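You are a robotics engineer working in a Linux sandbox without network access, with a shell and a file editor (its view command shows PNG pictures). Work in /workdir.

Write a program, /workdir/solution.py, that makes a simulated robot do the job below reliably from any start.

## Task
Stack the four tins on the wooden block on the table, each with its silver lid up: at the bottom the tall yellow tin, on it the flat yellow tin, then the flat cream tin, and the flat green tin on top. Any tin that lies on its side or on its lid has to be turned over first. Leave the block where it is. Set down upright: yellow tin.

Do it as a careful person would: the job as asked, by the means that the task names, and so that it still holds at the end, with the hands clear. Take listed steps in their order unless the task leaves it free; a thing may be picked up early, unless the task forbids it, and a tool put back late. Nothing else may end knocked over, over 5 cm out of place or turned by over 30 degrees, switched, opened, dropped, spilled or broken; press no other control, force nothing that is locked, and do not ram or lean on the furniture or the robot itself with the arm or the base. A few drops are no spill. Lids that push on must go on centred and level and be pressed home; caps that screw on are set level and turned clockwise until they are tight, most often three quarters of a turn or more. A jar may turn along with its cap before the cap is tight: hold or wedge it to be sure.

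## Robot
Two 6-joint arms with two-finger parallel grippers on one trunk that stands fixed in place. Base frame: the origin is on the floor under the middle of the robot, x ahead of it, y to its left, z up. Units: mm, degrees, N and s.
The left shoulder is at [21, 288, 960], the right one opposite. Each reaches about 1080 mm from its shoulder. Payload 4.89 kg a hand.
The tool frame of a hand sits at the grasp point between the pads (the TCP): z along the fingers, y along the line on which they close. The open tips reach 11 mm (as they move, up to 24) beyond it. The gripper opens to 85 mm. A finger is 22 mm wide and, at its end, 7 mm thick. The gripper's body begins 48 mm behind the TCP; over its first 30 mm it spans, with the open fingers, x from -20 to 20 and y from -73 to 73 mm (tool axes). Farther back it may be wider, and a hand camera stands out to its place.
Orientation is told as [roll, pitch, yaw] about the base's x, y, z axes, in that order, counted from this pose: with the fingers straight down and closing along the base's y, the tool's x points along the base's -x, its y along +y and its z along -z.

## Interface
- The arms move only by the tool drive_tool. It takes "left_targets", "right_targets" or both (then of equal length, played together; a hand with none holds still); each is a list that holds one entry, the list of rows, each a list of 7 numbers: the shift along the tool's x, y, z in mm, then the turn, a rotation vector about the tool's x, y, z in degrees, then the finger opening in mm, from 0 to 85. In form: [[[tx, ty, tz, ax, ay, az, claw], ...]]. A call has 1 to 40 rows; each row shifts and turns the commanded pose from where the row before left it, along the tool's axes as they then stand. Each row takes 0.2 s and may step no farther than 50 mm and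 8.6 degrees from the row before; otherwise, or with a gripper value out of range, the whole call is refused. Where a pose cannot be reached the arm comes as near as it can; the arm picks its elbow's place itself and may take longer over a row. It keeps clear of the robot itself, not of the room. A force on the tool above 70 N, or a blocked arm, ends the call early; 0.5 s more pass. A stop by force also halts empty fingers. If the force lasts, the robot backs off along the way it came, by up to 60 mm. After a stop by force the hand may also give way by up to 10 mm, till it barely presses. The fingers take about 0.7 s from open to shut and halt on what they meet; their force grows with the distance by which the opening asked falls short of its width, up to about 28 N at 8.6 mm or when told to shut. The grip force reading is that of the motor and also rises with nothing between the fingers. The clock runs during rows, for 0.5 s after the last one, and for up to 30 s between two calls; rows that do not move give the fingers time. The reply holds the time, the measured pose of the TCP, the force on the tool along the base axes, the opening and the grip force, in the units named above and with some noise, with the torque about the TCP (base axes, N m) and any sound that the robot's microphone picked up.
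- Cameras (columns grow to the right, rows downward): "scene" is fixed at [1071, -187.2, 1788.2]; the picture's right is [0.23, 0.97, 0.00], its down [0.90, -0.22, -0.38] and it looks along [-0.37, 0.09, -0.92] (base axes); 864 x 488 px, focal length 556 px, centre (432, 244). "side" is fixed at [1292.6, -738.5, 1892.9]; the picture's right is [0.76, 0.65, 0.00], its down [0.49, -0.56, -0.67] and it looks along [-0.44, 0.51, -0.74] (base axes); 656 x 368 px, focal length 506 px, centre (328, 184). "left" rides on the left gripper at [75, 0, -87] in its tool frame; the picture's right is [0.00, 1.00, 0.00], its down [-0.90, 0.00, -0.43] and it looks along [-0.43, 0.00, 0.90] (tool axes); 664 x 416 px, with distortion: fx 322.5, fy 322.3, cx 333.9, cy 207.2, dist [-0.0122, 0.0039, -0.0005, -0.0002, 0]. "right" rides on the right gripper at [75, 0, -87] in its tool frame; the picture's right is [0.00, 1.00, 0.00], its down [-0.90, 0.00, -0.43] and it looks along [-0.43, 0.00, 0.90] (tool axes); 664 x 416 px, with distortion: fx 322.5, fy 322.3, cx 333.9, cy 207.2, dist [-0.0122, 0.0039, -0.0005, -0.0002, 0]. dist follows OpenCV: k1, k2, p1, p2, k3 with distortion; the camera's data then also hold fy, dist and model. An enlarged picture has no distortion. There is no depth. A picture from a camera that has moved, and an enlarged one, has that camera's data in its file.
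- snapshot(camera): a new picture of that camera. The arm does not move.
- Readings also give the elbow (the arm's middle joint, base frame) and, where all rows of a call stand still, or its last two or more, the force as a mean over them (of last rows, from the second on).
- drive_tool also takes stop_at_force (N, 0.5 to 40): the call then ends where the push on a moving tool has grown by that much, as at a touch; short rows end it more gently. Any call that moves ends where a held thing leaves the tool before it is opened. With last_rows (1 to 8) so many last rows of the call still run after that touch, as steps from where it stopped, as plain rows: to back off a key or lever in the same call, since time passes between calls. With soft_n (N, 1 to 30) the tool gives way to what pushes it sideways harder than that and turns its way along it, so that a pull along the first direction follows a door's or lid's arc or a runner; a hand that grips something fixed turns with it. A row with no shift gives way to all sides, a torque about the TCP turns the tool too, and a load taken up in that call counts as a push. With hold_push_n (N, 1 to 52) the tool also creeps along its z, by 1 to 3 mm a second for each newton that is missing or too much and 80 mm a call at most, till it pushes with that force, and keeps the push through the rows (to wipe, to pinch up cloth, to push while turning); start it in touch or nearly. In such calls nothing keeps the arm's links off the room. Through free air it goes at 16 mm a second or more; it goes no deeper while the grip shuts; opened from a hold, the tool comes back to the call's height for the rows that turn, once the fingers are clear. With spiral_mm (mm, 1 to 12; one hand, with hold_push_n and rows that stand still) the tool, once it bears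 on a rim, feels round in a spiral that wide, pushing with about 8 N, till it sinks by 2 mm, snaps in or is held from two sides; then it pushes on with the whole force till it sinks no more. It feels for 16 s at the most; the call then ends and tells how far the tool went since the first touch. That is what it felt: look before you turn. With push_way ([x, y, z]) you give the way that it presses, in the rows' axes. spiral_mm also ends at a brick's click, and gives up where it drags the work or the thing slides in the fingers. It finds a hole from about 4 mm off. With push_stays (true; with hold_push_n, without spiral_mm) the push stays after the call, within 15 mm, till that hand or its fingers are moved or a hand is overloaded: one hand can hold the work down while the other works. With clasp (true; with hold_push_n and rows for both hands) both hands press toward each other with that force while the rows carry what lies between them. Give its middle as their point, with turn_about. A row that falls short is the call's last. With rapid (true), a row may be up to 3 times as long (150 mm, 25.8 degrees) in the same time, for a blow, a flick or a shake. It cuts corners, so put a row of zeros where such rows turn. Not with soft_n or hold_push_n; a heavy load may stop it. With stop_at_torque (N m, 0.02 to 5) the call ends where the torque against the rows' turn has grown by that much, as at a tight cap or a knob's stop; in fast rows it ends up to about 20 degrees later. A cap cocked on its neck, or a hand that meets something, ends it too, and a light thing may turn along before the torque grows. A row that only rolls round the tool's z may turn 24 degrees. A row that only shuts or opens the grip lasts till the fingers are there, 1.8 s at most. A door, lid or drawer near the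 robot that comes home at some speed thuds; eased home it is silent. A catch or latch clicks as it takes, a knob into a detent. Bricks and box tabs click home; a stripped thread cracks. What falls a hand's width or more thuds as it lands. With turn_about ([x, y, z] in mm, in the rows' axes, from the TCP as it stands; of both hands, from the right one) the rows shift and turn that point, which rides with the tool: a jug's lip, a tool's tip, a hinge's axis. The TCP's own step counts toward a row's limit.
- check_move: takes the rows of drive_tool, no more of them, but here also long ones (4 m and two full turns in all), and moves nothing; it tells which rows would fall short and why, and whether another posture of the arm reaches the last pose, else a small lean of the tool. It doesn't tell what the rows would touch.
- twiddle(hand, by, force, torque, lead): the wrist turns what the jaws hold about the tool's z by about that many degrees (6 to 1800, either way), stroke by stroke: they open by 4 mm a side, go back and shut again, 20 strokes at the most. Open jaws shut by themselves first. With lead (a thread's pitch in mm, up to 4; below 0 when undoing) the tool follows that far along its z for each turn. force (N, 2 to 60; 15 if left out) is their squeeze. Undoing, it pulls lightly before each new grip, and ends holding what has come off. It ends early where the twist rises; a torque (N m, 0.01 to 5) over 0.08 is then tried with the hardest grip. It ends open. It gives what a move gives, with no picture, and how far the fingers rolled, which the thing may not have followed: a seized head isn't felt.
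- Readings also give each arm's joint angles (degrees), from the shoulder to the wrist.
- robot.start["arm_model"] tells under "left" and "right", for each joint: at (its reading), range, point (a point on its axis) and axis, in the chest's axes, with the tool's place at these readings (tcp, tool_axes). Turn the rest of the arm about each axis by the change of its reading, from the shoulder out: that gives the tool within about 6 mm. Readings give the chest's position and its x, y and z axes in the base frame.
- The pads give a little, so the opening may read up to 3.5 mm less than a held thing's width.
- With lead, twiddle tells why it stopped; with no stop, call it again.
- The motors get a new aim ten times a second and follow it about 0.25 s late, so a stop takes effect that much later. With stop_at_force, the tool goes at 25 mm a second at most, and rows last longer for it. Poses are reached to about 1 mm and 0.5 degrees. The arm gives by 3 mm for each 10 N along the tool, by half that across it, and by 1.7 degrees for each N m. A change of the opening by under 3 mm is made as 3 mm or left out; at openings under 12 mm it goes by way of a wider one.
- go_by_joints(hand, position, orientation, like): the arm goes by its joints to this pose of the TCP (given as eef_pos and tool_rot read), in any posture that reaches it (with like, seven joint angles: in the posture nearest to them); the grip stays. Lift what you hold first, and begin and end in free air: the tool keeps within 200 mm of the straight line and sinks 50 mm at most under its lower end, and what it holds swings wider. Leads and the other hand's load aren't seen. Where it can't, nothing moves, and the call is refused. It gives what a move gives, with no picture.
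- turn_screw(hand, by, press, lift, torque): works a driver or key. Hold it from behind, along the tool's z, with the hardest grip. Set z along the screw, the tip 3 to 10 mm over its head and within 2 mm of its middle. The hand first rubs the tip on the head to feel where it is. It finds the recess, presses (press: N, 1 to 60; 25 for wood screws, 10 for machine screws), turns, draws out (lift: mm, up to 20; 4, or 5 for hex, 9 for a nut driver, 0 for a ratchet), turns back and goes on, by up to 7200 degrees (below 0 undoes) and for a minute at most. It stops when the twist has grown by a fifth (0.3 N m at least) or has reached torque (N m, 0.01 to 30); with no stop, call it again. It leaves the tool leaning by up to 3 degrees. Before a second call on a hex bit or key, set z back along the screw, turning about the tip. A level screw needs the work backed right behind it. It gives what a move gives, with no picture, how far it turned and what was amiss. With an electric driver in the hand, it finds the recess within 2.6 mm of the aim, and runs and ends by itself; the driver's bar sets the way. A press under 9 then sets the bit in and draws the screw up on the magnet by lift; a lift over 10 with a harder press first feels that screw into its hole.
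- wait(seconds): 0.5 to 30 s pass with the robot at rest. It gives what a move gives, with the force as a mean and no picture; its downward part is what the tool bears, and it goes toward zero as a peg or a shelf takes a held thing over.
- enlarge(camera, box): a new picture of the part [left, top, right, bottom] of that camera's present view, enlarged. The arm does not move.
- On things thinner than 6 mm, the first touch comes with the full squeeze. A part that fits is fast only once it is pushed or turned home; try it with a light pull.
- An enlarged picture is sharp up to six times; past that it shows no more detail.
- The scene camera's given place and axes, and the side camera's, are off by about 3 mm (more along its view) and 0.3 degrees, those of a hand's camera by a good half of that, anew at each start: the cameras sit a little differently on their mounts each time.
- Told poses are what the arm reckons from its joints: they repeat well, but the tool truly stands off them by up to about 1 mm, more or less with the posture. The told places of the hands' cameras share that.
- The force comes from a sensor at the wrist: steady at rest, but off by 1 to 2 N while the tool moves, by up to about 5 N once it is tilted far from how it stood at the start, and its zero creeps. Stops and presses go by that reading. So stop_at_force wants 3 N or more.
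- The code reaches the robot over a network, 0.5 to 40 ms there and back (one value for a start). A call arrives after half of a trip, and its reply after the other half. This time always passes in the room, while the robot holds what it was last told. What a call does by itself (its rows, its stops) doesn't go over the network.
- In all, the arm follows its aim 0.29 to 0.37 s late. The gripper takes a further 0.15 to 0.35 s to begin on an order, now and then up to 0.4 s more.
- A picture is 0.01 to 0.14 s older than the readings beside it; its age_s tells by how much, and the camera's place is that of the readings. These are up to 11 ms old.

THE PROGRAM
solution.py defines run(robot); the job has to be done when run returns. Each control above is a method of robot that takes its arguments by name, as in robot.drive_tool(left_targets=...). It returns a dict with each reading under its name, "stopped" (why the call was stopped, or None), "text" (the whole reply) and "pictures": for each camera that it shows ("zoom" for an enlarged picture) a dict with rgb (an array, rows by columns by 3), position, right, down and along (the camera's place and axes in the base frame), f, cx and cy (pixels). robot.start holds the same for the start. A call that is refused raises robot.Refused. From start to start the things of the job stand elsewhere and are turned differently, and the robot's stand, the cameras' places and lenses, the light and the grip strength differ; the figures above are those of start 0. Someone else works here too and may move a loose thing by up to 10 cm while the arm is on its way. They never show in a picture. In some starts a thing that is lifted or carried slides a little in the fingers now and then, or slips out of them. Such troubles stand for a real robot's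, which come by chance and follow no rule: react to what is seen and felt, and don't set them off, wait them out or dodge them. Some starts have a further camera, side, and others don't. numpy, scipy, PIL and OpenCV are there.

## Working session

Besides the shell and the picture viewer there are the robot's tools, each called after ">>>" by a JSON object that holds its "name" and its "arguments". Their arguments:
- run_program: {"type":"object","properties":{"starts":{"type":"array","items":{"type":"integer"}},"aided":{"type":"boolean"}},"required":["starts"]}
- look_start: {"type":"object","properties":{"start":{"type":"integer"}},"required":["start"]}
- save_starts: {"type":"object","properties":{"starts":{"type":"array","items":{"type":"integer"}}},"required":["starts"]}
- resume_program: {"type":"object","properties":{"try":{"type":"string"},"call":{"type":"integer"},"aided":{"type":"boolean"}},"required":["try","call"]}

Start 0 reads:
time_s: 0.0
left_eef_pos: [544.3, 136.0, 1133.7]
left_tool_rot: [-0.2, 0.1, 0.0]
left_wrist_force: [0.0, 0.0, 0.0]
left_moment: [0.0, 0.0, 0.0]
left_finger_gap: 85.1
left_finger_force: 0.1
left_joint angles: [16.5, 7.2, 0.0, 83.7, 90.8, 89.8, 16.5]
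left_elbow: [109.1, 398.0, 1382.0]
right_eef_pos: [595.3, -278.4, 1103.8]
right_tool_rot: [0.0, 0.0, -0.1]
right_wrist_force: [0.0, 0.0, 0.0]
right_moment: [0.0, 0.0, 0.0]
right_finger_gap: 85.1
right_finger_force: 0.0
right_joint angles: [0.8, 6.3, 0.0, 89.0, 95.3, 90.0, 0.9]
right_elbow: [107.0, -411.9, 1382.0]
chest position: [-0.0, -0.0, 960.0]
chest axes: [[1.0, 0.0, 0.0], [0.0, 1.0, 0.0], [0.0, 0.0, 1.0]]
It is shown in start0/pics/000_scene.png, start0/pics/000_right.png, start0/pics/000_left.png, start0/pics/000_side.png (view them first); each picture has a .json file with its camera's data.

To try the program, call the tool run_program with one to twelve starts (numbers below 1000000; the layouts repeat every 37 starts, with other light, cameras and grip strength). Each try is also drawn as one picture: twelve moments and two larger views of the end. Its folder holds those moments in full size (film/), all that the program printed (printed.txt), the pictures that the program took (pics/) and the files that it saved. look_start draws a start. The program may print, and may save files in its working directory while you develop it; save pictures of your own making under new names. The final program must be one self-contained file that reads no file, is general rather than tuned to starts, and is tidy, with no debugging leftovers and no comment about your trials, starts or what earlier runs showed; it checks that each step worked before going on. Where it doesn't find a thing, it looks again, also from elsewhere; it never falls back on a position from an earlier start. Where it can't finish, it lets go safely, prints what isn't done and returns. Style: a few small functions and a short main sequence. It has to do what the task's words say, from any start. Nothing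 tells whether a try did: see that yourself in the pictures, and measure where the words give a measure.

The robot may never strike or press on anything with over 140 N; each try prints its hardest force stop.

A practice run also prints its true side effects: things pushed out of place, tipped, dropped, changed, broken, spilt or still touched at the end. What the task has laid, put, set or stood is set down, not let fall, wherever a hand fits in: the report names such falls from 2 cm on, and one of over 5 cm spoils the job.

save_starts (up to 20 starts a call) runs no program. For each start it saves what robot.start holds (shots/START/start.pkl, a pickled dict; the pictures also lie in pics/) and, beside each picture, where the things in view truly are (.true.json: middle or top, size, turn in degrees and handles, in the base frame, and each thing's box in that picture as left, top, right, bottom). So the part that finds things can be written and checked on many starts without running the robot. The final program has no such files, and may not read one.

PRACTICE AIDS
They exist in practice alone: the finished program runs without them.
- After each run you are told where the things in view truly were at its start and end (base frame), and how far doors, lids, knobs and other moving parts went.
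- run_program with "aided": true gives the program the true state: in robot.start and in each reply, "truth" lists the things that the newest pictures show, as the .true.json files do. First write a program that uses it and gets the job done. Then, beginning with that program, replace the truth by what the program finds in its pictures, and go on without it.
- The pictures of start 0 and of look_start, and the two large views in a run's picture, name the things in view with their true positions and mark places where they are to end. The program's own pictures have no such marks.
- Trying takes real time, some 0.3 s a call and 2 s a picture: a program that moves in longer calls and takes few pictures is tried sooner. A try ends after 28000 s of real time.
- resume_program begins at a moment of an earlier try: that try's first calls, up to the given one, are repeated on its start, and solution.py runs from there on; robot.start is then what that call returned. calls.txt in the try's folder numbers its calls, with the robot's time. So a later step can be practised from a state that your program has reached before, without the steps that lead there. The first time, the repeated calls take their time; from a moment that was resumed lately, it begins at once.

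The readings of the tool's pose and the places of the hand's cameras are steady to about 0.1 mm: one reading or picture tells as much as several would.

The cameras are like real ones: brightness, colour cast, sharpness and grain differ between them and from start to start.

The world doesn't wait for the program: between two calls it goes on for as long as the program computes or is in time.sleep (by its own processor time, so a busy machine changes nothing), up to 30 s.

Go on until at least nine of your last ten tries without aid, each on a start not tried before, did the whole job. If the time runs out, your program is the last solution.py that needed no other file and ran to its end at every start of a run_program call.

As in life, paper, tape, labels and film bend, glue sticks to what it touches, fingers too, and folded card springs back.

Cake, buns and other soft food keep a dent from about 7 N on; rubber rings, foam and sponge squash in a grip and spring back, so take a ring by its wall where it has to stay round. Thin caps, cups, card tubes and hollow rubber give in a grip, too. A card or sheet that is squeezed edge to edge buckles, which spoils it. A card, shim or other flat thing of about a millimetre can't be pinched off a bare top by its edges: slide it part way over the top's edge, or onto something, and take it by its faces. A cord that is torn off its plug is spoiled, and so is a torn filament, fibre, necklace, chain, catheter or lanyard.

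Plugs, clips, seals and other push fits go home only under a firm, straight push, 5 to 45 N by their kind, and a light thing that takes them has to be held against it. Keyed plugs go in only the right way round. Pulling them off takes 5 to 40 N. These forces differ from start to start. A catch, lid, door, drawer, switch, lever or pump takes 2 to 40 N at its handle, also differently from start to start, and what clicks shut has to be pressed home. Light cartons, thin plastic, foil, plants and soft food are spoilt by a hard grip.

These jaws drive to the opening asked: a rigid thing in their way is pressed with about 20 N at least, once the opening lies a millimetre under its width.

```bash
cd /workdir; ls -laR . | head -50; cat start0/pics/*.json; nproc; free -g; python3 -V; pip list 2>/dev/null
```

```text
.:
total 16
drwxr-xr-x  4 agent agent 4096 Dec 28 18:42 .
drwxr-xr-x 22 root  root  4096 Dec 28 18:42 ..
drwxr-xr-x  2 agent agent 4096 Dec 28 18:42 pics
drwxr-xr-x  3 agent agent 4096 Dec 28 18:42 start0

./pics:
total 8
drwxr-xr-x 2 agent agent 4096 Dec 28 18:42 .
drwxr-xr-x 4 agent agent 4096 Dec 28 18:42 ..

./start0:
total 12
drwxr-xr-x 3 agent agent 4096 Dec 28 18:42 .
drwxr-xr-x 4 agent agent 4096 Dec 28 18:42 ..
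drwxr-xr-x 2 agent agent 4096 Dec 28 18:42 pics

./start0/pics:
total 1772
drwxr-xr-x 2 agent agent   4096 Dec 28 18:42 .
drwxr-xr-x 3 agent agent   4096 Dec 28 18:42 ..
-rw-r--r-- 1 agent agent    273 Jan  1  1970 000_left.json
-rw-r--r-- 1 agent agent 392072 Jan  1  1970 000_left.png
-rw-r--r-- 1 agent agent    276 Jan  1  1970 000_right.json
-rw-r--r-- 1 agent agent 363697 Jan  1  1970 000_right.png
-rw-r--r-- 1 agent agent    195 Jan  1  1970 000_scene.json
-rw-r--r-- 1 agent agent 626875 Jan  1  1970 000_scene.png
-rw-r--r-- 1 agent agent    196 Jan  1  1970 000_side.json
-rw-r--r-- 1 agent agent 397377 Jan  1  1970 000_side.png
{"position": [469.0, 135.2, 1220.5], "right": [0.0008, 1.0, -0.003], "down": [0.9036, 0.0006, 0.4284], "along": [0.4284, -0.0031, -0.9036], "f": 322.5, "cx": 333.9, "cy": 207.2, "fy": 322.3, "dist": [-0.0122, 0.0039, -0.0005, -0.0002, 0], "model": "radial", "age_s": 0.046}{"position": [520.1, -277.7, 1191.3], "right": [0.0022, 1.0, -0.0002], "down": [0.9031, -0.0019, 0.4295], "along": [0.4295, -0.0011, -0.9031], "f": 322.5, "cx": 333.9, "cy": 207.2, "fy": 322.3, "dist": [-0.0122, 0.0039, -0.0005, -0.0002, 0], "model": "radial", "age_s": 0.024}{"position": [1071.0, -187.2, 1788.2], "right": [0.2348, 0.9721, 0.0], "down": [0.8972, -0.2167, -0.3847], "along": [-0.374, 0.0903, -0.923], "f": 556.1, "cx": 432.0, "cy": 244.0, "age_s": 0.046}{"position": [1292.6, -738.5, 1892.9], "right": [0.7581, 0.6522, 0.0], "down": [0.4857, -0.5645, -0.6674], "along": [-0.4353, 0.506, -0.7447], "f": 505.5, "cx": 328.0, "cy": 184.0, "age_s": 0.037}2
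               total        used        free      shared  buff/cache   available
Mem:               3           0           3           0           0           3
Swap:              0           0           0
Python 3.13.15
```

View /workdir/start0/pics/000_scene.png

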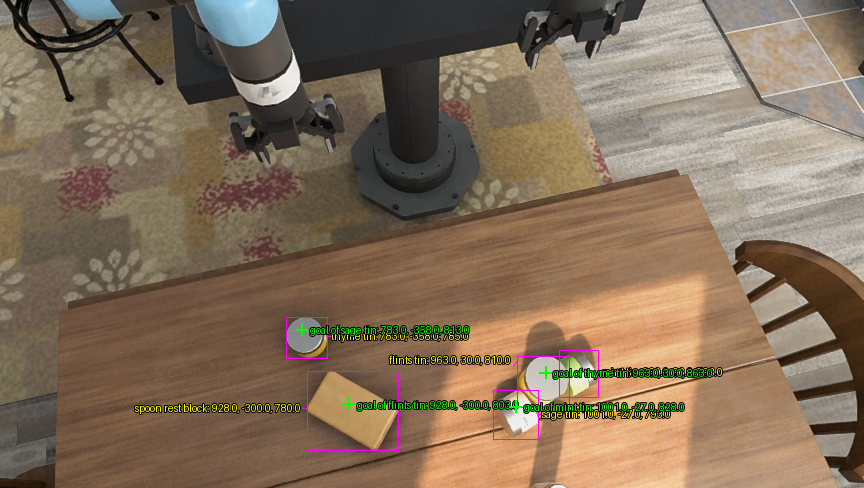

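View /workdir/start0/pics/000_right.png

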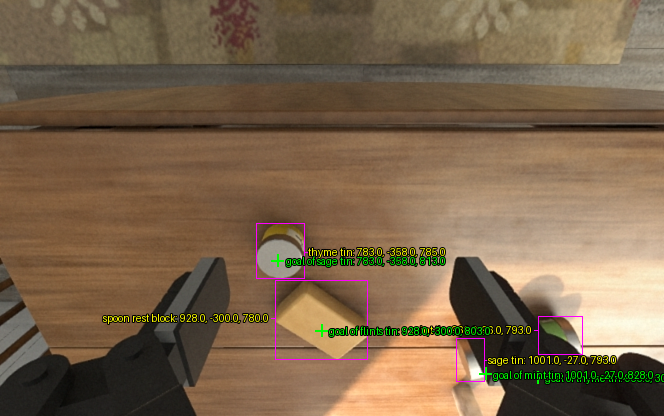

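View /workdir/start0/pics/000_left.png

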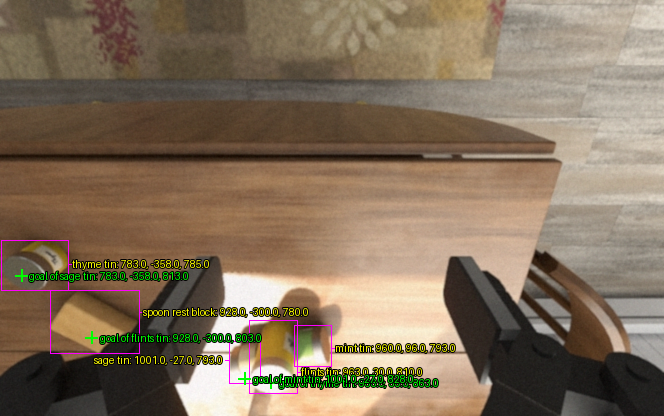

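View /workdir/start0/pics/000_side.png

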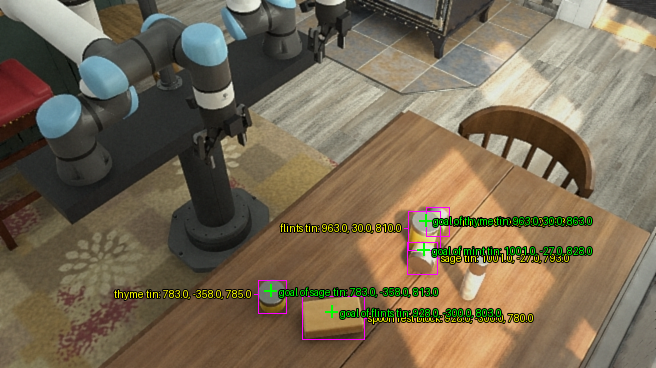

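>>> {"name": "save_starts", "arguments": {"starts": [0,1,2,3,4,5,6,7,8,9,10,11,12,13,14,15,16,17,18,19]}}

```text
shots/0: start.pkl, pics/000_scene.true.json, pics/000_right.true.json, pics/000_left.true.json, pics/000_side.true.json
shots/1: start.pkl, pics/000_scene.true.json, pics/000_right.true.json, pics/000_left.true.json, pics/000_side.true.json
shots/2: start.pkl, pics/000_scene.true.json, pics/000_right.true.json, pics/000_left.true.json, pics/000_side.true.json
shots/3: start.pkl, pics/000_scene.true.json, pics/000_right.true.json, pics/000_left.true.json, pics/000_side.true.json
shots/4: start.pkl, pics/000_scene.true.json, pics/000_right.true.json, pics/000_left.true.json, pics/000_side.true.json
shots/5: start.pkl, pics/000_scene.true.json, pics/000_right.true.json, pics/000_left.true.json, pics/000_side.true.json
shots/6: start.pkl, pics/000_scene.true.json, pics/000_right.true.json, pics/000_left.true.json, pics/000_side.true.json
shots/7: start.pkl, pics/000_scene.true.json, pics/000_right.true.json, pics/000_left.true.json, pics/000_side.true.json
shots/8: start.pkl, pics/000_scene.true.json, pics/000_right.true.json, pics/000_left.true.json, pics/000_side.true.json
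shots/9: start.pkl, pics/000_scene.true.json, pics/000_right.true.json, pics/000_left.true.json, pics/000_side.true.json
shots/10: start.pkl, pics/000_scene.true.json, pics/000_right.true.json, pics/000_left.true.json, pics/000_side.true.json
shots/11: start.pkl, pics/000_scene.true.json, pics/000_right.true.json, pics/000_left.true.json, pics/000_side.true.json
shots/12: start.pkl, pics/000_scene.true.json, pics/000_right.true.json, pics/000_left.true.json, pics/000_side.true.json
shots/13: start.pkl, pics/000_scene.true.json, pics/000_right.true.json, pics/000_left.true.json, pics/000_side.true.json
shots/14: start.pkl, pics/000_scene.true.json, pics/000_right.true.json, pics/000_left.true.json, pics/000_side.true.json
shots/15: start.pkl, pics/000_scene.true.json, pics/000_right.true.json, pics/000_left.true.json, pics/000_side.true.json
shots/16: start.pkl, pics/000_scene.true.json, pics/000_right.true.json, pics/000_left.true.json, pics/000_side.true.json
shots/17: start.pkl, pics/000_scene.true.json, pics/000_right.true.json, pics/000_left.true.json, pics/000_side.true.json
shots/18: start.pkl, pics/000_scene.true.json, pics/000_right.true.json, pics/000_left.true.json, pics/000_side.true.json
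shots/19: start.pkl, pics/000_scene.true.json, pics/000_right.true.json, pics/000_left.true.json, pics/000_side.true.json
```

```bash
cd /workdir; ls -R shots/0; cat shots/0/pics/000_scene.true.json; python3 -c "
import pickle
s=pickle.load(open('shots/0/start.pkl','rb'))
for k,v in s.items():
    if k=='pictures':
        for c,p in v.items(): print(c,{a:(b if a!='rgb' else b.shape) for a,b in p.items()})
    else: print(k,repr(v))
"; python3 -c "
import numpy,scipy,cv2,PIL;print(numpy.__version__,scipy.__version__,cv2.__version__,PIL.__version__)"; python3 -c "import matplotlib"; python3 -c "import sklearn"; python3 -c "import torch"; which gcc g++ cc
```

```text
shots/0:
pics
start.pkl

shots/0/pics:
000_left.json
000_left.png
000_left.true.json
000_right.json
000_right.png
000_right.true.json
000_scene.json
000_scene.png
000_scene.true.json
000_side.json
000_side.png
000_side.true.json
{"time_s": 0.0, "things": [{"name": "flints tin", "centre": [963.0, 30.0, 810.0], "size": [72.0, 72.0, 100.0], "yaw": -165.0, "tilt": 0, "foot_top_z": [760.0, 860.0], "box": [517, 356, 569, 407]}, {"name": "spoon rest block", "centre": [928.0, -300.0, 780.0], "size": [140.0, 80.0, 40.0], "yaw": -132.0, "tilt": 0, "foot_top_z": [760.0, 800.0], "box": [307, 371, 398, 450]}, {"name": "thyme tin", "centre": [783.0, -358.0, 785.0], "size": [66.0, 66.0, 50.0], "yaw": -155.0, "tilt": 0, "foot_top_z": [760.0, 810.0], "box": [286, 317, 327, 358]}, {"name": "sage tin", "centre": [1001.0, -27.0, 793.0], "size": [66.0, 66.0, 50.0], "yaw": -166.0, "tilt": 88, "foot_top_z": [745.0, 841.0], "box": [493, 390, 538, 439]}, {"name": "mint tin", "centre": [960.0, 96.0, 793.0], "size": [66.0, 66.0, 50.0], "yaw": -165.0, "tilt": 88, "foot_top_z": [748.0, 838.0], "box": [559, 350, 598, 397]}]}stopped None
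text 'time_s: 0.0\nleft_eef_pos: [544.3, 136.0, 1133.7]\nleft_tool_rot: [-0.2, 0.1, 0.0]\nleft_wrist_force: [0.0, 0.0, 0.0]\nleft_moment: [0.0, 0.0, 0.0]\nleft_finger_gap: 85.1\nleft_finger_force: 0.1\nleft_joint angles: [16.5, 7.2, 0.0, 83.7, 90.8, 89.8, 16.5]\nleft_elbow: [109.1, 398.0, 1382.0]\nright_eef_pos: [595.3, -278.4, 1103.8]\nright_tool_rot: [0.0, 0.0, -0.1]\nright_wrist_force: [0.0, 0.0, 0.0]\nright_moment: [0.0, 0.0, 0.0]\nright_finger_gap: 85.1\nright_finger_force: 0.0\nright_joint angles: [0.8, 6.3, 0.0, 89.0, 95.3, 90.0, 0.9]\nright_elbow: [107.0, -411.9, 1382.0]\nchest position: [-0.0, -0.0, 960.0]\nchest axes: [[1.0, 0.0, 0.0], [0.0, 1.0, 0.0], [0.0, 0.0, 1.0]]'
time_s 0.0
left_eef_pos [544.3, 136.0, 1133.7]
left_tool_rot [-0.2, 0.1, 0.0]
left_wrist_force [0.0, 0.0, 0.0]
left_moment [0.0, 0.0, 0.0]
left_finger_gap 85.1
left_finger_force 0.1
left_joint angles [16.5, 7.2, 0.0, 83.7, 90.8, 89.8, 16.5]
left_elbow [109.1, 398.0, 1382.0]
right_eef_pos [595.3, -278.4, 1103.8]
right_tool_rot [0.0, 0.0, -0.1]
right_wrist_force [0.0, 0.0, 0.0]
right_moment [0.0, 0.0, 0.0]
right_finger_gap 85.1
right_finger_force 0.0
right_joint angles [0.8, 6.3, 0.0, 89.0, 95.3, 90.0, 0.9]
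right_elbow [107.0, -411.9, 1382.0]
chest position [-0.0, -0.0, 960.0]
chest axes [[1.0, 0.0, 0.0], [0.0, 1.0, 0.0], [0.0, 0.0, 1.0]]
scene {'position': array([1071. , -187.2, 1788.2]), 'right': array([0.2348, 0.9721, 0.    ]), 'down': array([ 0.8972, -0.2167, -0.3847]), 'along': array([-0.374 ,  0.0903, -0.923 ]), 'f': 556.1, 'cx': 432.0, 'cy': 244.0, 'age_s': 0.046, 'rgb': (488, 864, 3)}
right {'position': array([ 520.1, -277.7, 1191.3]), 'right': array([ 2.2e-03,  1.0e+00, -2.0e-04]), 'down': array([ 0.9031, -0.0019,  0.4295]), 'along': array([ 0.4295, -0.0011, -0.9031]), 'f': 322.5, 'cx': 333.9, 'cy': 207.2, 'fy': 322.3, 'dist': array([-0.0122,  0.0039, -0.0005, -0.0002,  0.    ]), 'model': 'radial', 'age_s': 0.024, 'rgb': (416, 664, 3)}
left {'position': array([ 469. ,  135.2, 1220.5]), 'right': array([ 8.e-04,  1.e+00, -3.e-03]), 'down': array([9.036e-01, 6.000e-04, 4.284e-01]), 'along': array([ 0.4284, -0.0031, -0.9036]), 'f': 322.5, 'cx': 333.9, 'cy': 207.2, 'fy': 322.3, 'dist': array([-0.0122,  0.0039, -0.0005, -0.0002,  0.    ]), 'model': 'radial', 'age_s': 0.046, 'rgb': (416, 664, 3)}
side {'position': array([1292.6, -738.5, 1892.9]), 'right': array([0.7581, 0.6522, 0.    ]), 'down': array([ 0.4857, -0.5645, -0.6674]), 'along': array([-0.4353,  0.506 , -0.7447]), 'f': 505.5, 'cx': 328.0, 'cy': 184.0, 'age_s': 0.037, 'rgb': (368, 656, 3)}
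arm_model {'left': {'at': [16.5, 7.18, 0.0, 83.68, 90.83, 89.79, 16.52], 'range': [[-170.0, 170.0], [-95.0, 112.0], [0.0, 0.0], [2.0, 164.0], [-66.0, 273.0], [-170.0, 170.0], [-175.0, 175.0]], 'point': [[60.0, 420.0, 0.0], [20.8, 287.7, 0.0], [20.8, 287.7, 0.0], [108.9, 398.2, 421.7], [484.7, 286.9, 415.8], [448.7, 165.1, 415.8], [544.4, 136.4, 315.8]], 'axis': [[0.0, 0.0, -1.0], [0.284, 0.9588, 0.0], [0.0, 0.0, 0.0], [0.284, 0.9588, 0.0], [-0.284, -0.9588, 0.0], [0.9588, -0.284, -0.0004], [0.0014, 0.0033, 1.0]], 'slides': [False, False, False, False, False, False, False], 'tcp': [544.2, 135.9, 173.7], 'tool_axes': [[-1.0, -0.0003, 0.0014], [-0.0003, 1.0, -0.0033], [-0.0014, -0.0033, -1.0]]}, 'right': {'at': [0.82, 6.33, 0.0, 89.03, 95.33, 90.03, 0.88], 'range': [[-170.0, 170.0], [-95.0, 112.0], [0.0, 0.0], [2.0, 164.0], [-66.0, 273.0], [-170.0, 170.0], [-175.0, 175.0]], 'point': [[60.0, -420.0, 0.0], [58.0, -282.0, 0.0], [58.0, -282.0, 0.0], [106.8, -412.3, 422.4], [497.0, -406.8, 385.8], [495.2, -279.8, 385.8], [595.1, -278.4, 285.8]], 'axis': [[0.0, 0.0, 1.0], [-0.0143, 0.9999, 0.0], [0.0, 0.0, 0.0], [-0.0143, 0.9999, 0.0], [0.0143, -0.9999, 0.0], [-0.9999, -0.0143, 0.0004], [-0.0004, -0.0006, -1.0]], 'slides': [False, False, False, False, False, False, False], 'tcp': [595.1, -278.5, 143.7], 'tool_axes': [[-1.0, 0.0011, 0.0004], [0.0011, 1.0, -0.0006], [-0.0004, -0.0006, -1.0]]}}
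2.3.5 1.16.1 4.12.0 12.3.0Traceback (most recent call last):
  File "<string>", line 1, in <module>
    import matplotlib
ModuleNotFoundError: No module named 'matplotlib'
Traceback (most recent call last):
  File "<string>", line 1, in <module>
    import sklearn
ModuleNotFoundError: No module named 'sklearn'
Traceback (most recent call last):
  File "<string>", line 1, in <module>
    import torch
ModuleNotFoundError: No module named 'torch'
which: no gcc in (/usr/local/sbin:/usr/local/bin:/usr/sbin:/usr/bin:/sbin:/bin)
which: no g++ in (/usr/local/sbin:/usr/local/bin:/usr/sbin:/usr/bin:/sbin:/bin)
which: no cc in (/usr/local/sbin:/usr/local/bin:/usr/sbin:/usr/bin:/sbin:/bin)
```

```bash
cd /workdir; cat > summ.py <<'E'
import json,glob,pickle,sys,os
for i in sorted(int(x) for x in os.listdir('shots')):
    s=pickle.load(open(f'shots/{i}/start.pkl','rb'))
    T={}
    for f in glob.glob(f'shots/{i}/pics/*.true.json'):
        for t in json.load(open(f))['things']:
            T.setdefault(t['name'],t).setdefault('cams',[]).append(f.split('_')[-1][:2])
    print(i,list(s['pictures']),s['pictures']['scene']['position'],s['pictures']['scene']['f'],s['pictures']['scene']['rgb'].shape,s['chest position'],s['left_eef_pos'],s['right_eef_pos'])
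    for n in sorted(T):
        t=T[n];print('   ',n,t['centre'],t['size'],t['yaw'],t['tilt'],t['cams'])
E
python3 summ.py
```

```text
0 ['scene', 'right', 'left', 'side'] [1071.  -187.2 1788.2] 556.1 (488, 864, 3) [-0.0, -0.0, 960.0] [544.3, 136.0, 1133.7] [595.3, -278.4, 1103.8]
    flints tin [963.0, 30.0, 810.0] [72.0, 72.0, 100.0] -165.0 0 ['si', 'sc', 'ri', 'le']
    mint tin [960.0, 96.0, 793.0] [66.0, 66.0, 50.0] -165.0 88 ['si', 'sc', 'ri', 'le']
    sage tin [1001.0, -27.0, 793.0] [66.0, 66.0, 50.0] -166.0 88 ['si', 'sc', 'ri', 'le']
    spoon rest block [928.0, -300.0, 780.0] [140.0, 80.0, 40.0] -132.0 0 ['si', 'sc', 'ri', 'le']
    thyme tin [783.0, -358.0, 785.0] [66.0, 66.0, 50.0] -155.0 0 ['si', 'sc', 'ri', 'le']
1 ['scene', 'right', 'left', 'side'] [1244.3   68.4 2121.1] 670.4 (488, 864, 3) [0.1, -0.1, 960.1] [644.2, 392.7, 1107.3] [545.8, -128.4, 1146.4]
    flints tin [964.0, 251.0, 810.0] [72.0, 72.0, 100.0] 157.0 0 ['si', 'sc', 'ri', 'le']
    mint tin [984.0, 313.0, 793.0] [66.0, 66.0, 50.0] 157.0 88 ['si', 'sc', 'ri', 'le']
    sage tin [920.0, 199.0, 793.0] [66.0, 66.0, 50.0] 158.0 88 ['si', 'sc', 'ri', 'le']
    spoon rest block [881.0, -85.0, 780.0] [140.0, 80.0, 40.0] 112.0 0 ['si', 'sc', 'ri', 'le']
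    thyme tin [852.0, -244.0, 785.0] [66.0, 66.0, 50.0] 58.0 0 ['si', 'sc', 'ri', 'le']
2 ['scene', 'right', 'left', 'side'] [ 845.1   30.3 1822.8] 670.4 (488, 864, 3) [0.1, -0.1, 960.0] [497.6, 258.8, 1111.2] [602.1, -210.4, 1094.8]
    flints tin [883.0, 203.0, 810.0] [72.0, 72.0, 100.0] -151.0 0 ['si', 'sc', 'ri', 'le']
    mint tin [865.0, 267.0, 793.0] [66.0, 66.0, 50.0] -150.0 88 ['si', 'sc', 'ri', 'le']
    sage tin [888.0, 132.0, 793.0] [66.0, 66.0, 50.0] -149.0 88 ['si', 'sc', 'ri', 'le']
    spoon rest block [939.0, -19.0, 780.0] [140.0, 80.0, 40.0] 3.0 0 ['si', 'sc', 'ri', 'le']
    thyme tin [942.0, -258.0, 785.0] [66.0, 66.0, 50.0] 91.0 0 ['si', 'sc', 'ri', 'le']
3 ['scene', 'right', 'left', 'side'] [ 871.2 -278.4 1803.1] 460.1 (488, 864, 3) [0.0, 0.1, 960.2] [517.6, 215.0, 1194.3] [570.9, -252.9, 1151.0]
    flints tin [798.0, 192.0, 810.0] [72.0, 72.0, 100.0] -70.0 0 ['si', 'sc', 'ri', 'le']
    mint tin [740.0, 160.0, 793.0] [66.0, 66.0, 50.0] -71.0 88 ['si', 'sc', 'ri', 'le']
    sage tin [861.0, 209.0, 792.0] [66.0, 66.0, 50.0] -69.0 88 ['si', 'sc', 'ri', 'le']
    spoon rest block [942.0, -33.0, 780.0] [140.0, 80.0, 40.0] -26.0 0 ['si', 'sc', 'ri', 'le']
    thyme tin [922.0, -269.0, 785.0] [66.0, 66.0, 50.0] 167.0 0 ['si', 'sc', 'ri', 'le']
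4 ['scene', 'right', 'left', 'side'] [ 591.2  202.  1760.8] 670.4 (488, 864, 3) [0.0, 0.1, 960.0] [611.8, 201.5, 1100.4] [581.3, -283.8, 1112.3]
    flints tin [906.0, 79.0, 810.0] [72.0, 72.0, 100.0] 3.0 0 ['si', 'sc', 'ri', 'le']
    mint tin [899.0, 13.0, 793.0] [66.0, 66.0, 50.0] 3.0 88 ['si', 'sc', 'ri', 'le']
    sage tin [893.0, 143.0, 793.0] [66.0, 66.0, 50.0] 4.0 88 ['si', 'sc', 'ri', 'le']
    spoon rest block [851.0, -127.0, 780.0] [140.0, 80.0, 40.0] 49.0 0 ['si', 'sc', 'ri', 'le']
    thyme tin [720.0, -317.0, 785.0] [66.0, 66.0, 50.0] -133.0 0 ['si', 'sc', 'ri', 'le']
5 ['scene', 'right', 'left', 'side'] [ 906.4  135.4 1817.5] 607.7 (488, 864, 3) [-0.0, -0.0, 959.9] [494.2, 264.4, 1154.1] [543.9, -135.3, 1123.6]
    flints tin [799.0, 187.0, 810.0] [72.0, 72.0, 100.0] -63.0 0 ['si', 'sc', 'ri', 'le']
    mint tin [745.0, 153.0, 793.0] [66.0, 66.0, 50.0] -63.0 88 ['si', 'sc', 'ri', 'le']
    sage tin [854.0, 220.0, 792.0] [66.0, 66.0, 50.0] -65.0 88 ['si', 'sc', 'ri', 'le']
    spoon rest block [937.0, -84.0, 780.0] [140.0, 80.0, 40.0] 109.0 0 ['si', 'sc', 'ri', 'le']
    thyme tin [907.0, -224.0, 785.0] [66.0, 66.0, 50.0] -38.0 0 ['si', 'sc', 'ri', 'le']
6 ['scene', 'right', 'left', 'side'] [ 813.6  -82.7 1827.6] 640.6 (488, 864, 3) [-0.1, 0.0, 960.1] [506.2, 241.2, 1182.4] [535.7, -163.4, 1109.2]
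    flints tin [728.0, 217.0, 810.0] [72.0, 72.0, 100.0] 127.0 0 ['si', 'sc', 'ri', 'le']
    mint tin [783.0, 252.0, 792.0] [66.0, 66.0, 50.0] 128.0 88 ['si', 'sc', 'ri', 'le']
    sage tin [680.0, 173.0, 793.0] [66.0, 66.0, 50.0] 127.0 88 ['si', 'sc', 'ri', 'le']
    spoon rest block [761.0, -28.0, 780.0] [140.0, 80.0, 40.0] -111.0 0 ['si', 'sc', 'ri', 'le']
    thyme tin [743.0, -292.0, 785.0] [66.0, 66.0, 50.0] 128.0 0 ['si', 'sc', 'ri', 'le']
7 ['scene', 'right', 'left', 'side'] [ 805.8 -307.  1874.7] 603.2 (488, 864, 3) [-0.0, 0.1, 960.0] [535.4, 165.9, 1158.3] [528.9, -186.3, 1187.5]
    flints tin [949.0, 161.0, 810.0] [72.0, 72.0, 100.0] 130.0 0 ['si', 'sc', 'ri', 'le']
    mint tin [993.0, 209.0, 793.0] [66.0, 66.0, 50.0] 129.0 88 ['si', 'sc', 'ri', 'le']
    sage tin [897.0, 123.0, 793.0] [66.0, 66.0, 50.0] 130.0 88 ['si', 'sc', 'ri', 'le']
    spoon rest block [872.0, -203.0, 780.0] [140.0, 80.0, 40.0] -50.0 0 ['si', 'sc', 'ri', 'le']
    thyme tin [666.0, -323.0, 785.0] [66.0, 66.0, 50.0] -129.0 0 ['si', 'sc', 'ri', 'le']
8 ['scene', 'right', 'left', 'side'] [ 901.8 -150.6 1777.2] 480.6 (488, 864, 3) [0.1, -0.0, 960.1] [534.8, 166.9, 1159.5] [514.0, -222.8, 1143.8]
    flints tin [934.0, 109.0, 810.0] [72.0, 72.0, 100.0] 46.0 0 ['si', 'sc', 'ri', 'le']
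    mint tin [985.0, 67.0, 793.0] [66.0, 66.0, 50.0] 46.0 88 ['si', 'sc', 'ri', 'le']
    sage tin [891.0, 157.0, 792.0] [66.0, 66.0, 50.0] 47.0 88 ['si', 'sc', 'ri', 'le']
    spoon rest block [815.0, -140.0, 780.0] [140.0, 80.0, 40.0] 175.0 0 ['si', 'sc', 'ri', 'le']
    thyme tin [917.0, -236.0, 785.0] [66.0, 66.0, 50.0] 86.0 0 ['si', 'sc', 'ri', 'le']
9 ['scene', 'right', 'left', 'side'] [ 997.  -113.5 1807.4] 547.0 (488, 864, 3) [-0.0, 0.0, 960.0] [516.0, 219.1, 1144.1] [496.6, -259.2, 1100.2]
    flints tin [951.0, 88.0, 810.0] [72.0, 72.0, 100.0] 126.0 0 ['si', 'sc', 'ri', 'le']
    mint tin [1011.0, 117.0, 793.0] [66.0, 66.0, 50.0] 127.0 88 ['si', 'sc', 'ri', 'le']
    sage tin [896.0, 54.0, 793.0] [66.0, 66.0, 50.0] 127.0 88 ['si', 'sc', 'ri', 'le']
    spoon rest block [816.0, -87.0, 780.0] [140.0, 80.0, 40.0] -129.0 0 ['si', 'sc', 'ri', 'le']
    thyme tin [735.0, -276.0, 785.0] [66.0, 66.0, 50.0] -95.0 0 ['si', 'sc', 'ri', 'le']
10 ['scene', 'right', 'left', 'side'] [1064.   -79.  1795.5] 597.8 (488, 864, 3) [0.1, -0.1, 960.1] [584.1, 217.1, 1140.4] [517.6, -214.9, 1181.5]
    flints tin [936.0, 130.0, 810.0] [72.0, 72.0, 100.0] -180.0 0 ['si', 'sc', 'ri', 'le']
    mint tin [941.0, 195.0, 793.0] [66.0, 66.0, 50.0] -179.0 88 ['si', 'sc', 'ri', 'le']
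    sage tin [942.0, 65.0, 793.0] [66.0, 66.0, 50.0] 180.0 88 ['si', 'sc', 'ri', 'le']
    spoon rest block [830.0, -138.0, 780.0] [140.0, 80.0, 40.0] -174.0 0 ['si', 'sc', 'ri', 'le']
    thyme tin [794.0, -338.0, 785.0] [66.0, 66.0, 50.0] -17.0 0 ['si', 'sc', 'ri', 'le']
11 ['scene', 'right', 'left', 'side'] [ 895.8  111.  1763.3] 655.1 (488, 864, 3) [0.0, 0.0, 960.1] [594.1, 409.2, 1162.1] [468.8, -76.0, 1169.7]
    flints tin [727.0, 237.0, 810.0] [72.0, 72.0, 100.0] 113.0 0 ['si', 'sc', 'ri', 'le']
    mint tin [789.0, 257.0, 792.0] [66.0, 66.0, 50.0] 114.0 88 ['si', 'sc', 'ri', 'le']
    sage tin [664.0, 219.0, 793.0] [66.0, 66.0, 50.0] 112.0 88 ['si', 'sc', 'ri', 'le']
    spoon rest block [747.0, -10.0, 780.0] [140.0, 80.0, 40.0] 60.0 0 ['si', 'sc', 'ri', 'le']
    thyme tin [630.0, -151.0, 785.0] [66.0, 66.0, 50.0] -72.0 0 ['si', 'sc', 'ri', 'le']
12 ['scene', 'right', 'left', 'side'] [ 855.9   62.1 1817.9] 592.5 (488, 864, 3) [-0.2, 0.1, 960.0] [623.6, 345.0, 1090.9] [538.8, -154.5, 1160.6]
    flints tin [935.0, 237.0, 810.0] [72.0, 72.0, 100.0] 103.0 0 ['si', 'sc', 'ri', 'le']
    mint tin [1002.0, 237.0, 793.0] [66.0, 66.0, 50.0] 104.0 88 ['si', 'sc', 'ri', 'le']
    sage tin [875.0, 209.0, 793.0] [66.0, 66.0, 50.0] 103.0 88 ['si', 'sc', 'ri', 'le']
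    spoon rest block [819.0, 100.0, 780.0] [140.0, 80.0, 40.0] -62.0 0 ['si', 'sc', 'ri', 'le']
    thyme tin [892.0, -211.0, 785.0] [66.0, 66.0, 50.0] -9.0 0 ['si', 'sc', 'ri', 'le']
13 ['scene', 'right', 'left', 'side'] [ 642.4  -98.2 1871.7] 520.1 (488, 864, 3) [-0.1, 0.1, 960.0] [518.0, 213.4, 1169.1] [576.3, -258.5, 1167.1]
    flints tin [901.0, 216.0, 810.0] [72.0, 72.0, 100.0] 87.0 0 ['si', 'sc', 'ri', 'le']
    mint tin [965.0, 203.0, 793.0] [66.0, 66.0, 50.0] 87.0 88 ['si', 'sc', 'ri', 'le']
    sage tin [835.0, 200.0, 793.0] [66.0, 66.0, 50.0] 86.0 88 ['si', 'sc', 'ri', 'le']
    spoon rest block [711.0, -66.0, 780.0] [140.0, 80.0, 40.0] 82.0 0 ['si', 'sc', 'ri', 'le']
    thyme tin [796.0, -323.0, 785.0] [66.0, 66.0, 50.0] 60.0 0 ['si', 'sc', 'ri', 'le']
14 ['scene', 'right', 'left', 'side'] [ 914.2 -109.3 1811.3] 605.5 (488, 864, 3) [0.0, 0.0, 960.0] [580.5, 240.9, 1130.2] [532.0, -177.2, 1175.2]
    flints tin [987.0, 226.0, 810.0] [72.0, 72.0, 100.0] -135.0 0 ['si', 'sc', 'ri', 'le']
    mint tin [938.0, 268.0, 793.0] [66.0, 66.0, 50.0] -135.0 88 ['si', 'sc', 'ri', 'le']
    sage tin [1014.0, 159.0, 793.0] [66.0, 66.0, 50.0] -134.0 88 ['si', 'sc', 'ri', 'le']
    spoon rest block [894.0, -110.0, 780.0] [140.0, 80.0, 40.0] 8.0 0 ['si', 'sc', 'ri', 'le']
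    thyme tin [752.0, -225.0, 785.0] [66.0, 66.0, 50.0] -121.0 0 ['si', 'sc', 'ri', 'le']
15 ['scene', 'right', 'left', 'side'] [ 777.2  112.7 1889.1] 460.1 (488, 864, 3) [-0.1, 0.2, 960.0] [539.8, 251.6, 1185.8] [523.2, -200.4, 1192.9]
    flints tin [982.0, 260.0, 810.0] [72.0, 72.0, 100.0] -163.0 0 ['si', 'sc', 'ri', 'le']
    mint tin [980.0, 327.0, 793.0] [66.0, 66.0, 50.0] -163.0 88 ['si', 'sc', 'ri', 'le']
    sage tin [1006.0, 200.0, 793.0] [66.0, 66.0, 50.0] -164.0 88 ['si', 'sc', 'ri', 'le']
    spoon rest block [797.0, -43.0, 780.0] [140.0, 80.0, 40.0] 56.0 0 ['si', 'sc', 'ri', 'le']
    thyme tin [972.0, -283.0, 785.0] [66.0, 66.0, 50.0] -55.0 0 ['si', 'sc', 'ri', 'le']
16 ['scene', 'right', 'left', 'side'] [ 745.3  108.8 1841.6] 419.6 (488, 864, 3) [-0.0, 0.1, 959.9] [510.7, 231.3, 1163.9] [504.3, -245.3, 1191.0]
    flints tin [919.0, 178.0, 810.0] [72.0, 72.0, 100.0] -15.0 0 ['si', 'sc', 'ri', 'le']
    mint tin [907.0, 115.0, 793.0] [66.0, 66.0, 50.0] -16.0 88 ['si', 'sc', 'ri', 'le']
    sage tin [925.0, 243.0, 793.0] [66.0, 66.0, 50.0] -15.0 88 ['si', 'sc', 'ri', 'le']
    spoon rest block [961.0, -5.0, 780.0] [140.0, 80.0, 40.0] -135.0 0 ['si', 'sc', 'ri', 'le']
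    thyme tin [905.0, -307.0, 785.0] [66.0, 66.0, 50.0] -21.0 0 ['si', 'sc', 'ri', 'le']
17 ['scene', 'right', 'left', 'side'] [ 942.5 -216.  1815.5] 477.4 (488, 864, 3) [-0.0, 0.1, 960.1] [645.5, 314.8, 1108.0] [563.3, -220.0, 1140.4]
    flints tin [917.0, 279.0, 810.0] [72.0, 72.0, 100.0] -65.0 0 ['si', 'sc', 'ri', 'le']
    mint tin [864.0, 241.0, 793.0] [66.0, 66.0, 50.0] -65.0 88 ['si', 'sc', 'ri', 'le']
    sage tin [977.0, 303.0, 793.0] [66.0, 66.0, 50.0] -64.0 88 ['si', 'sc', 'ri', 'le']
    spoon rest block [996.0, -9.0, 780.0] [140.0, 80.0, 40.0] 4.0 0 ['si', 'sc', 'ri', 'le']
    thyme tin [958.0, -258.0, 785.0] [66.0, 66.0, 50.0] -143.0 0 ['si', 'sc', 'ri', 'le']
18 ['scene', 'right', 'left', 'side'] [ 920.7  149.5 1818.1] 474.8 (488, 864, 3) [-0.0, -0.1, 960.1] [528.0, 187.7, 1140.3] [504.8, -243.2, 1123.9]
    flints tin [917.0, 180.0, 810.0] [72.0, 72.0, 100.0] 81.0 0 ['si', 'sc', 'ri', 'le']
    mint tin [980.0, 165.0, 793.0] [66.0, 66.0, 50.0] 81.0 88 ['si', 'sc', 'ri', 'le']
    sage tin [854.0, 185.0, 793.0] [66.0, 66.0, 50.0] 80.0 88 ['si', 'sc', 'ri', 'le']
    spoon rest block [928.0, -188.0, 780.0] [140.0, 80.0, 40.0] -119.0 0 ['si', 'sc', 'ri', 'le']
    thyme tin [961.0, -370.0, 785.0] [66.0, 66.0, 50.0] 122.0 0 ['si', 'sc', 'ri', 'le']
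19 ['scene', 'right', 'left', 'side'] [ 973.8 -123.8 1803. ] 525.2 (488, 864, 3) [0.2, 0.1, 959.9] [498.8, 254.5, 1169.4] [540.8, -147.0, 1114.1]
    flints tin [927.0, 179.0, 810.0] [72.0, 72.0, 100.0] 35.0 0 ['si', 'sc', 'ri', 'le']
    mint tin [972.0, 132.0, 793.0] [66.0, 66.0, 50.0] 34.0 88 ['si', 'sc', 'ri', 'le']
    sage tin [894.0, 235.0, 792.0] [66.0, 66.0, 50.0] 36.0 88 ['si', 'sc', 'ri', 'le']
    spoon rest block [947.0, -63.0, 780.0] [140.0, 80.0, 40.0] -82.0 0 ['si', 'sc', 'ri', 'le']
    thyme tin [731.0, -229.0, 785.0] [66.0, 66.0, 50.0] -136.0 0 ['si', 'sc', 'ri', 'le']
```

```bash
cd /workdir; mkdir -p v; cat > mont.py <<'E'
import sys,cv2,numpy as np
def mont(files,cols,out,scale=1):
    ims=[cv2.imread(f) for f in files]
    h=max(i.shape[0] for i in ims);w=max(i.shape[1] for i in ims)
    rows=(len(ims)+cols-1)//cols
    M=np.zeros((rows*h,cols*w,3),np.uint8)
    for k,i in enumerate(ims):
        M[k//cols*h:k//cols*h+i.shape[0],k%cols*w:k%cols*w+i.shape[1]]=i
        cv2.putText(M,files[k][-32:],(k%cols*w+3,k//cols*h+15),0,.5,(255,0,255),1)
    cv2.imwrite(out,cv2.resize(M,None,fx=scale,fy=scale,interpolation=cv2.INTER_AREA))
if __name__=='__main__':
    mont(sys.argv[4:],int(sys.argv[1]),sys.argv[2],float(sys.argv[3]))
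E
python3 mont.py 2 v/a.png 1 shots/{0,1,2,3,4,5}/pics/000_scene.png; python3 mont.py 2 v/b.png 1 shots/{6,7,8,9,10,11}/pics/000_scene.png
```

```text
(no output)
```

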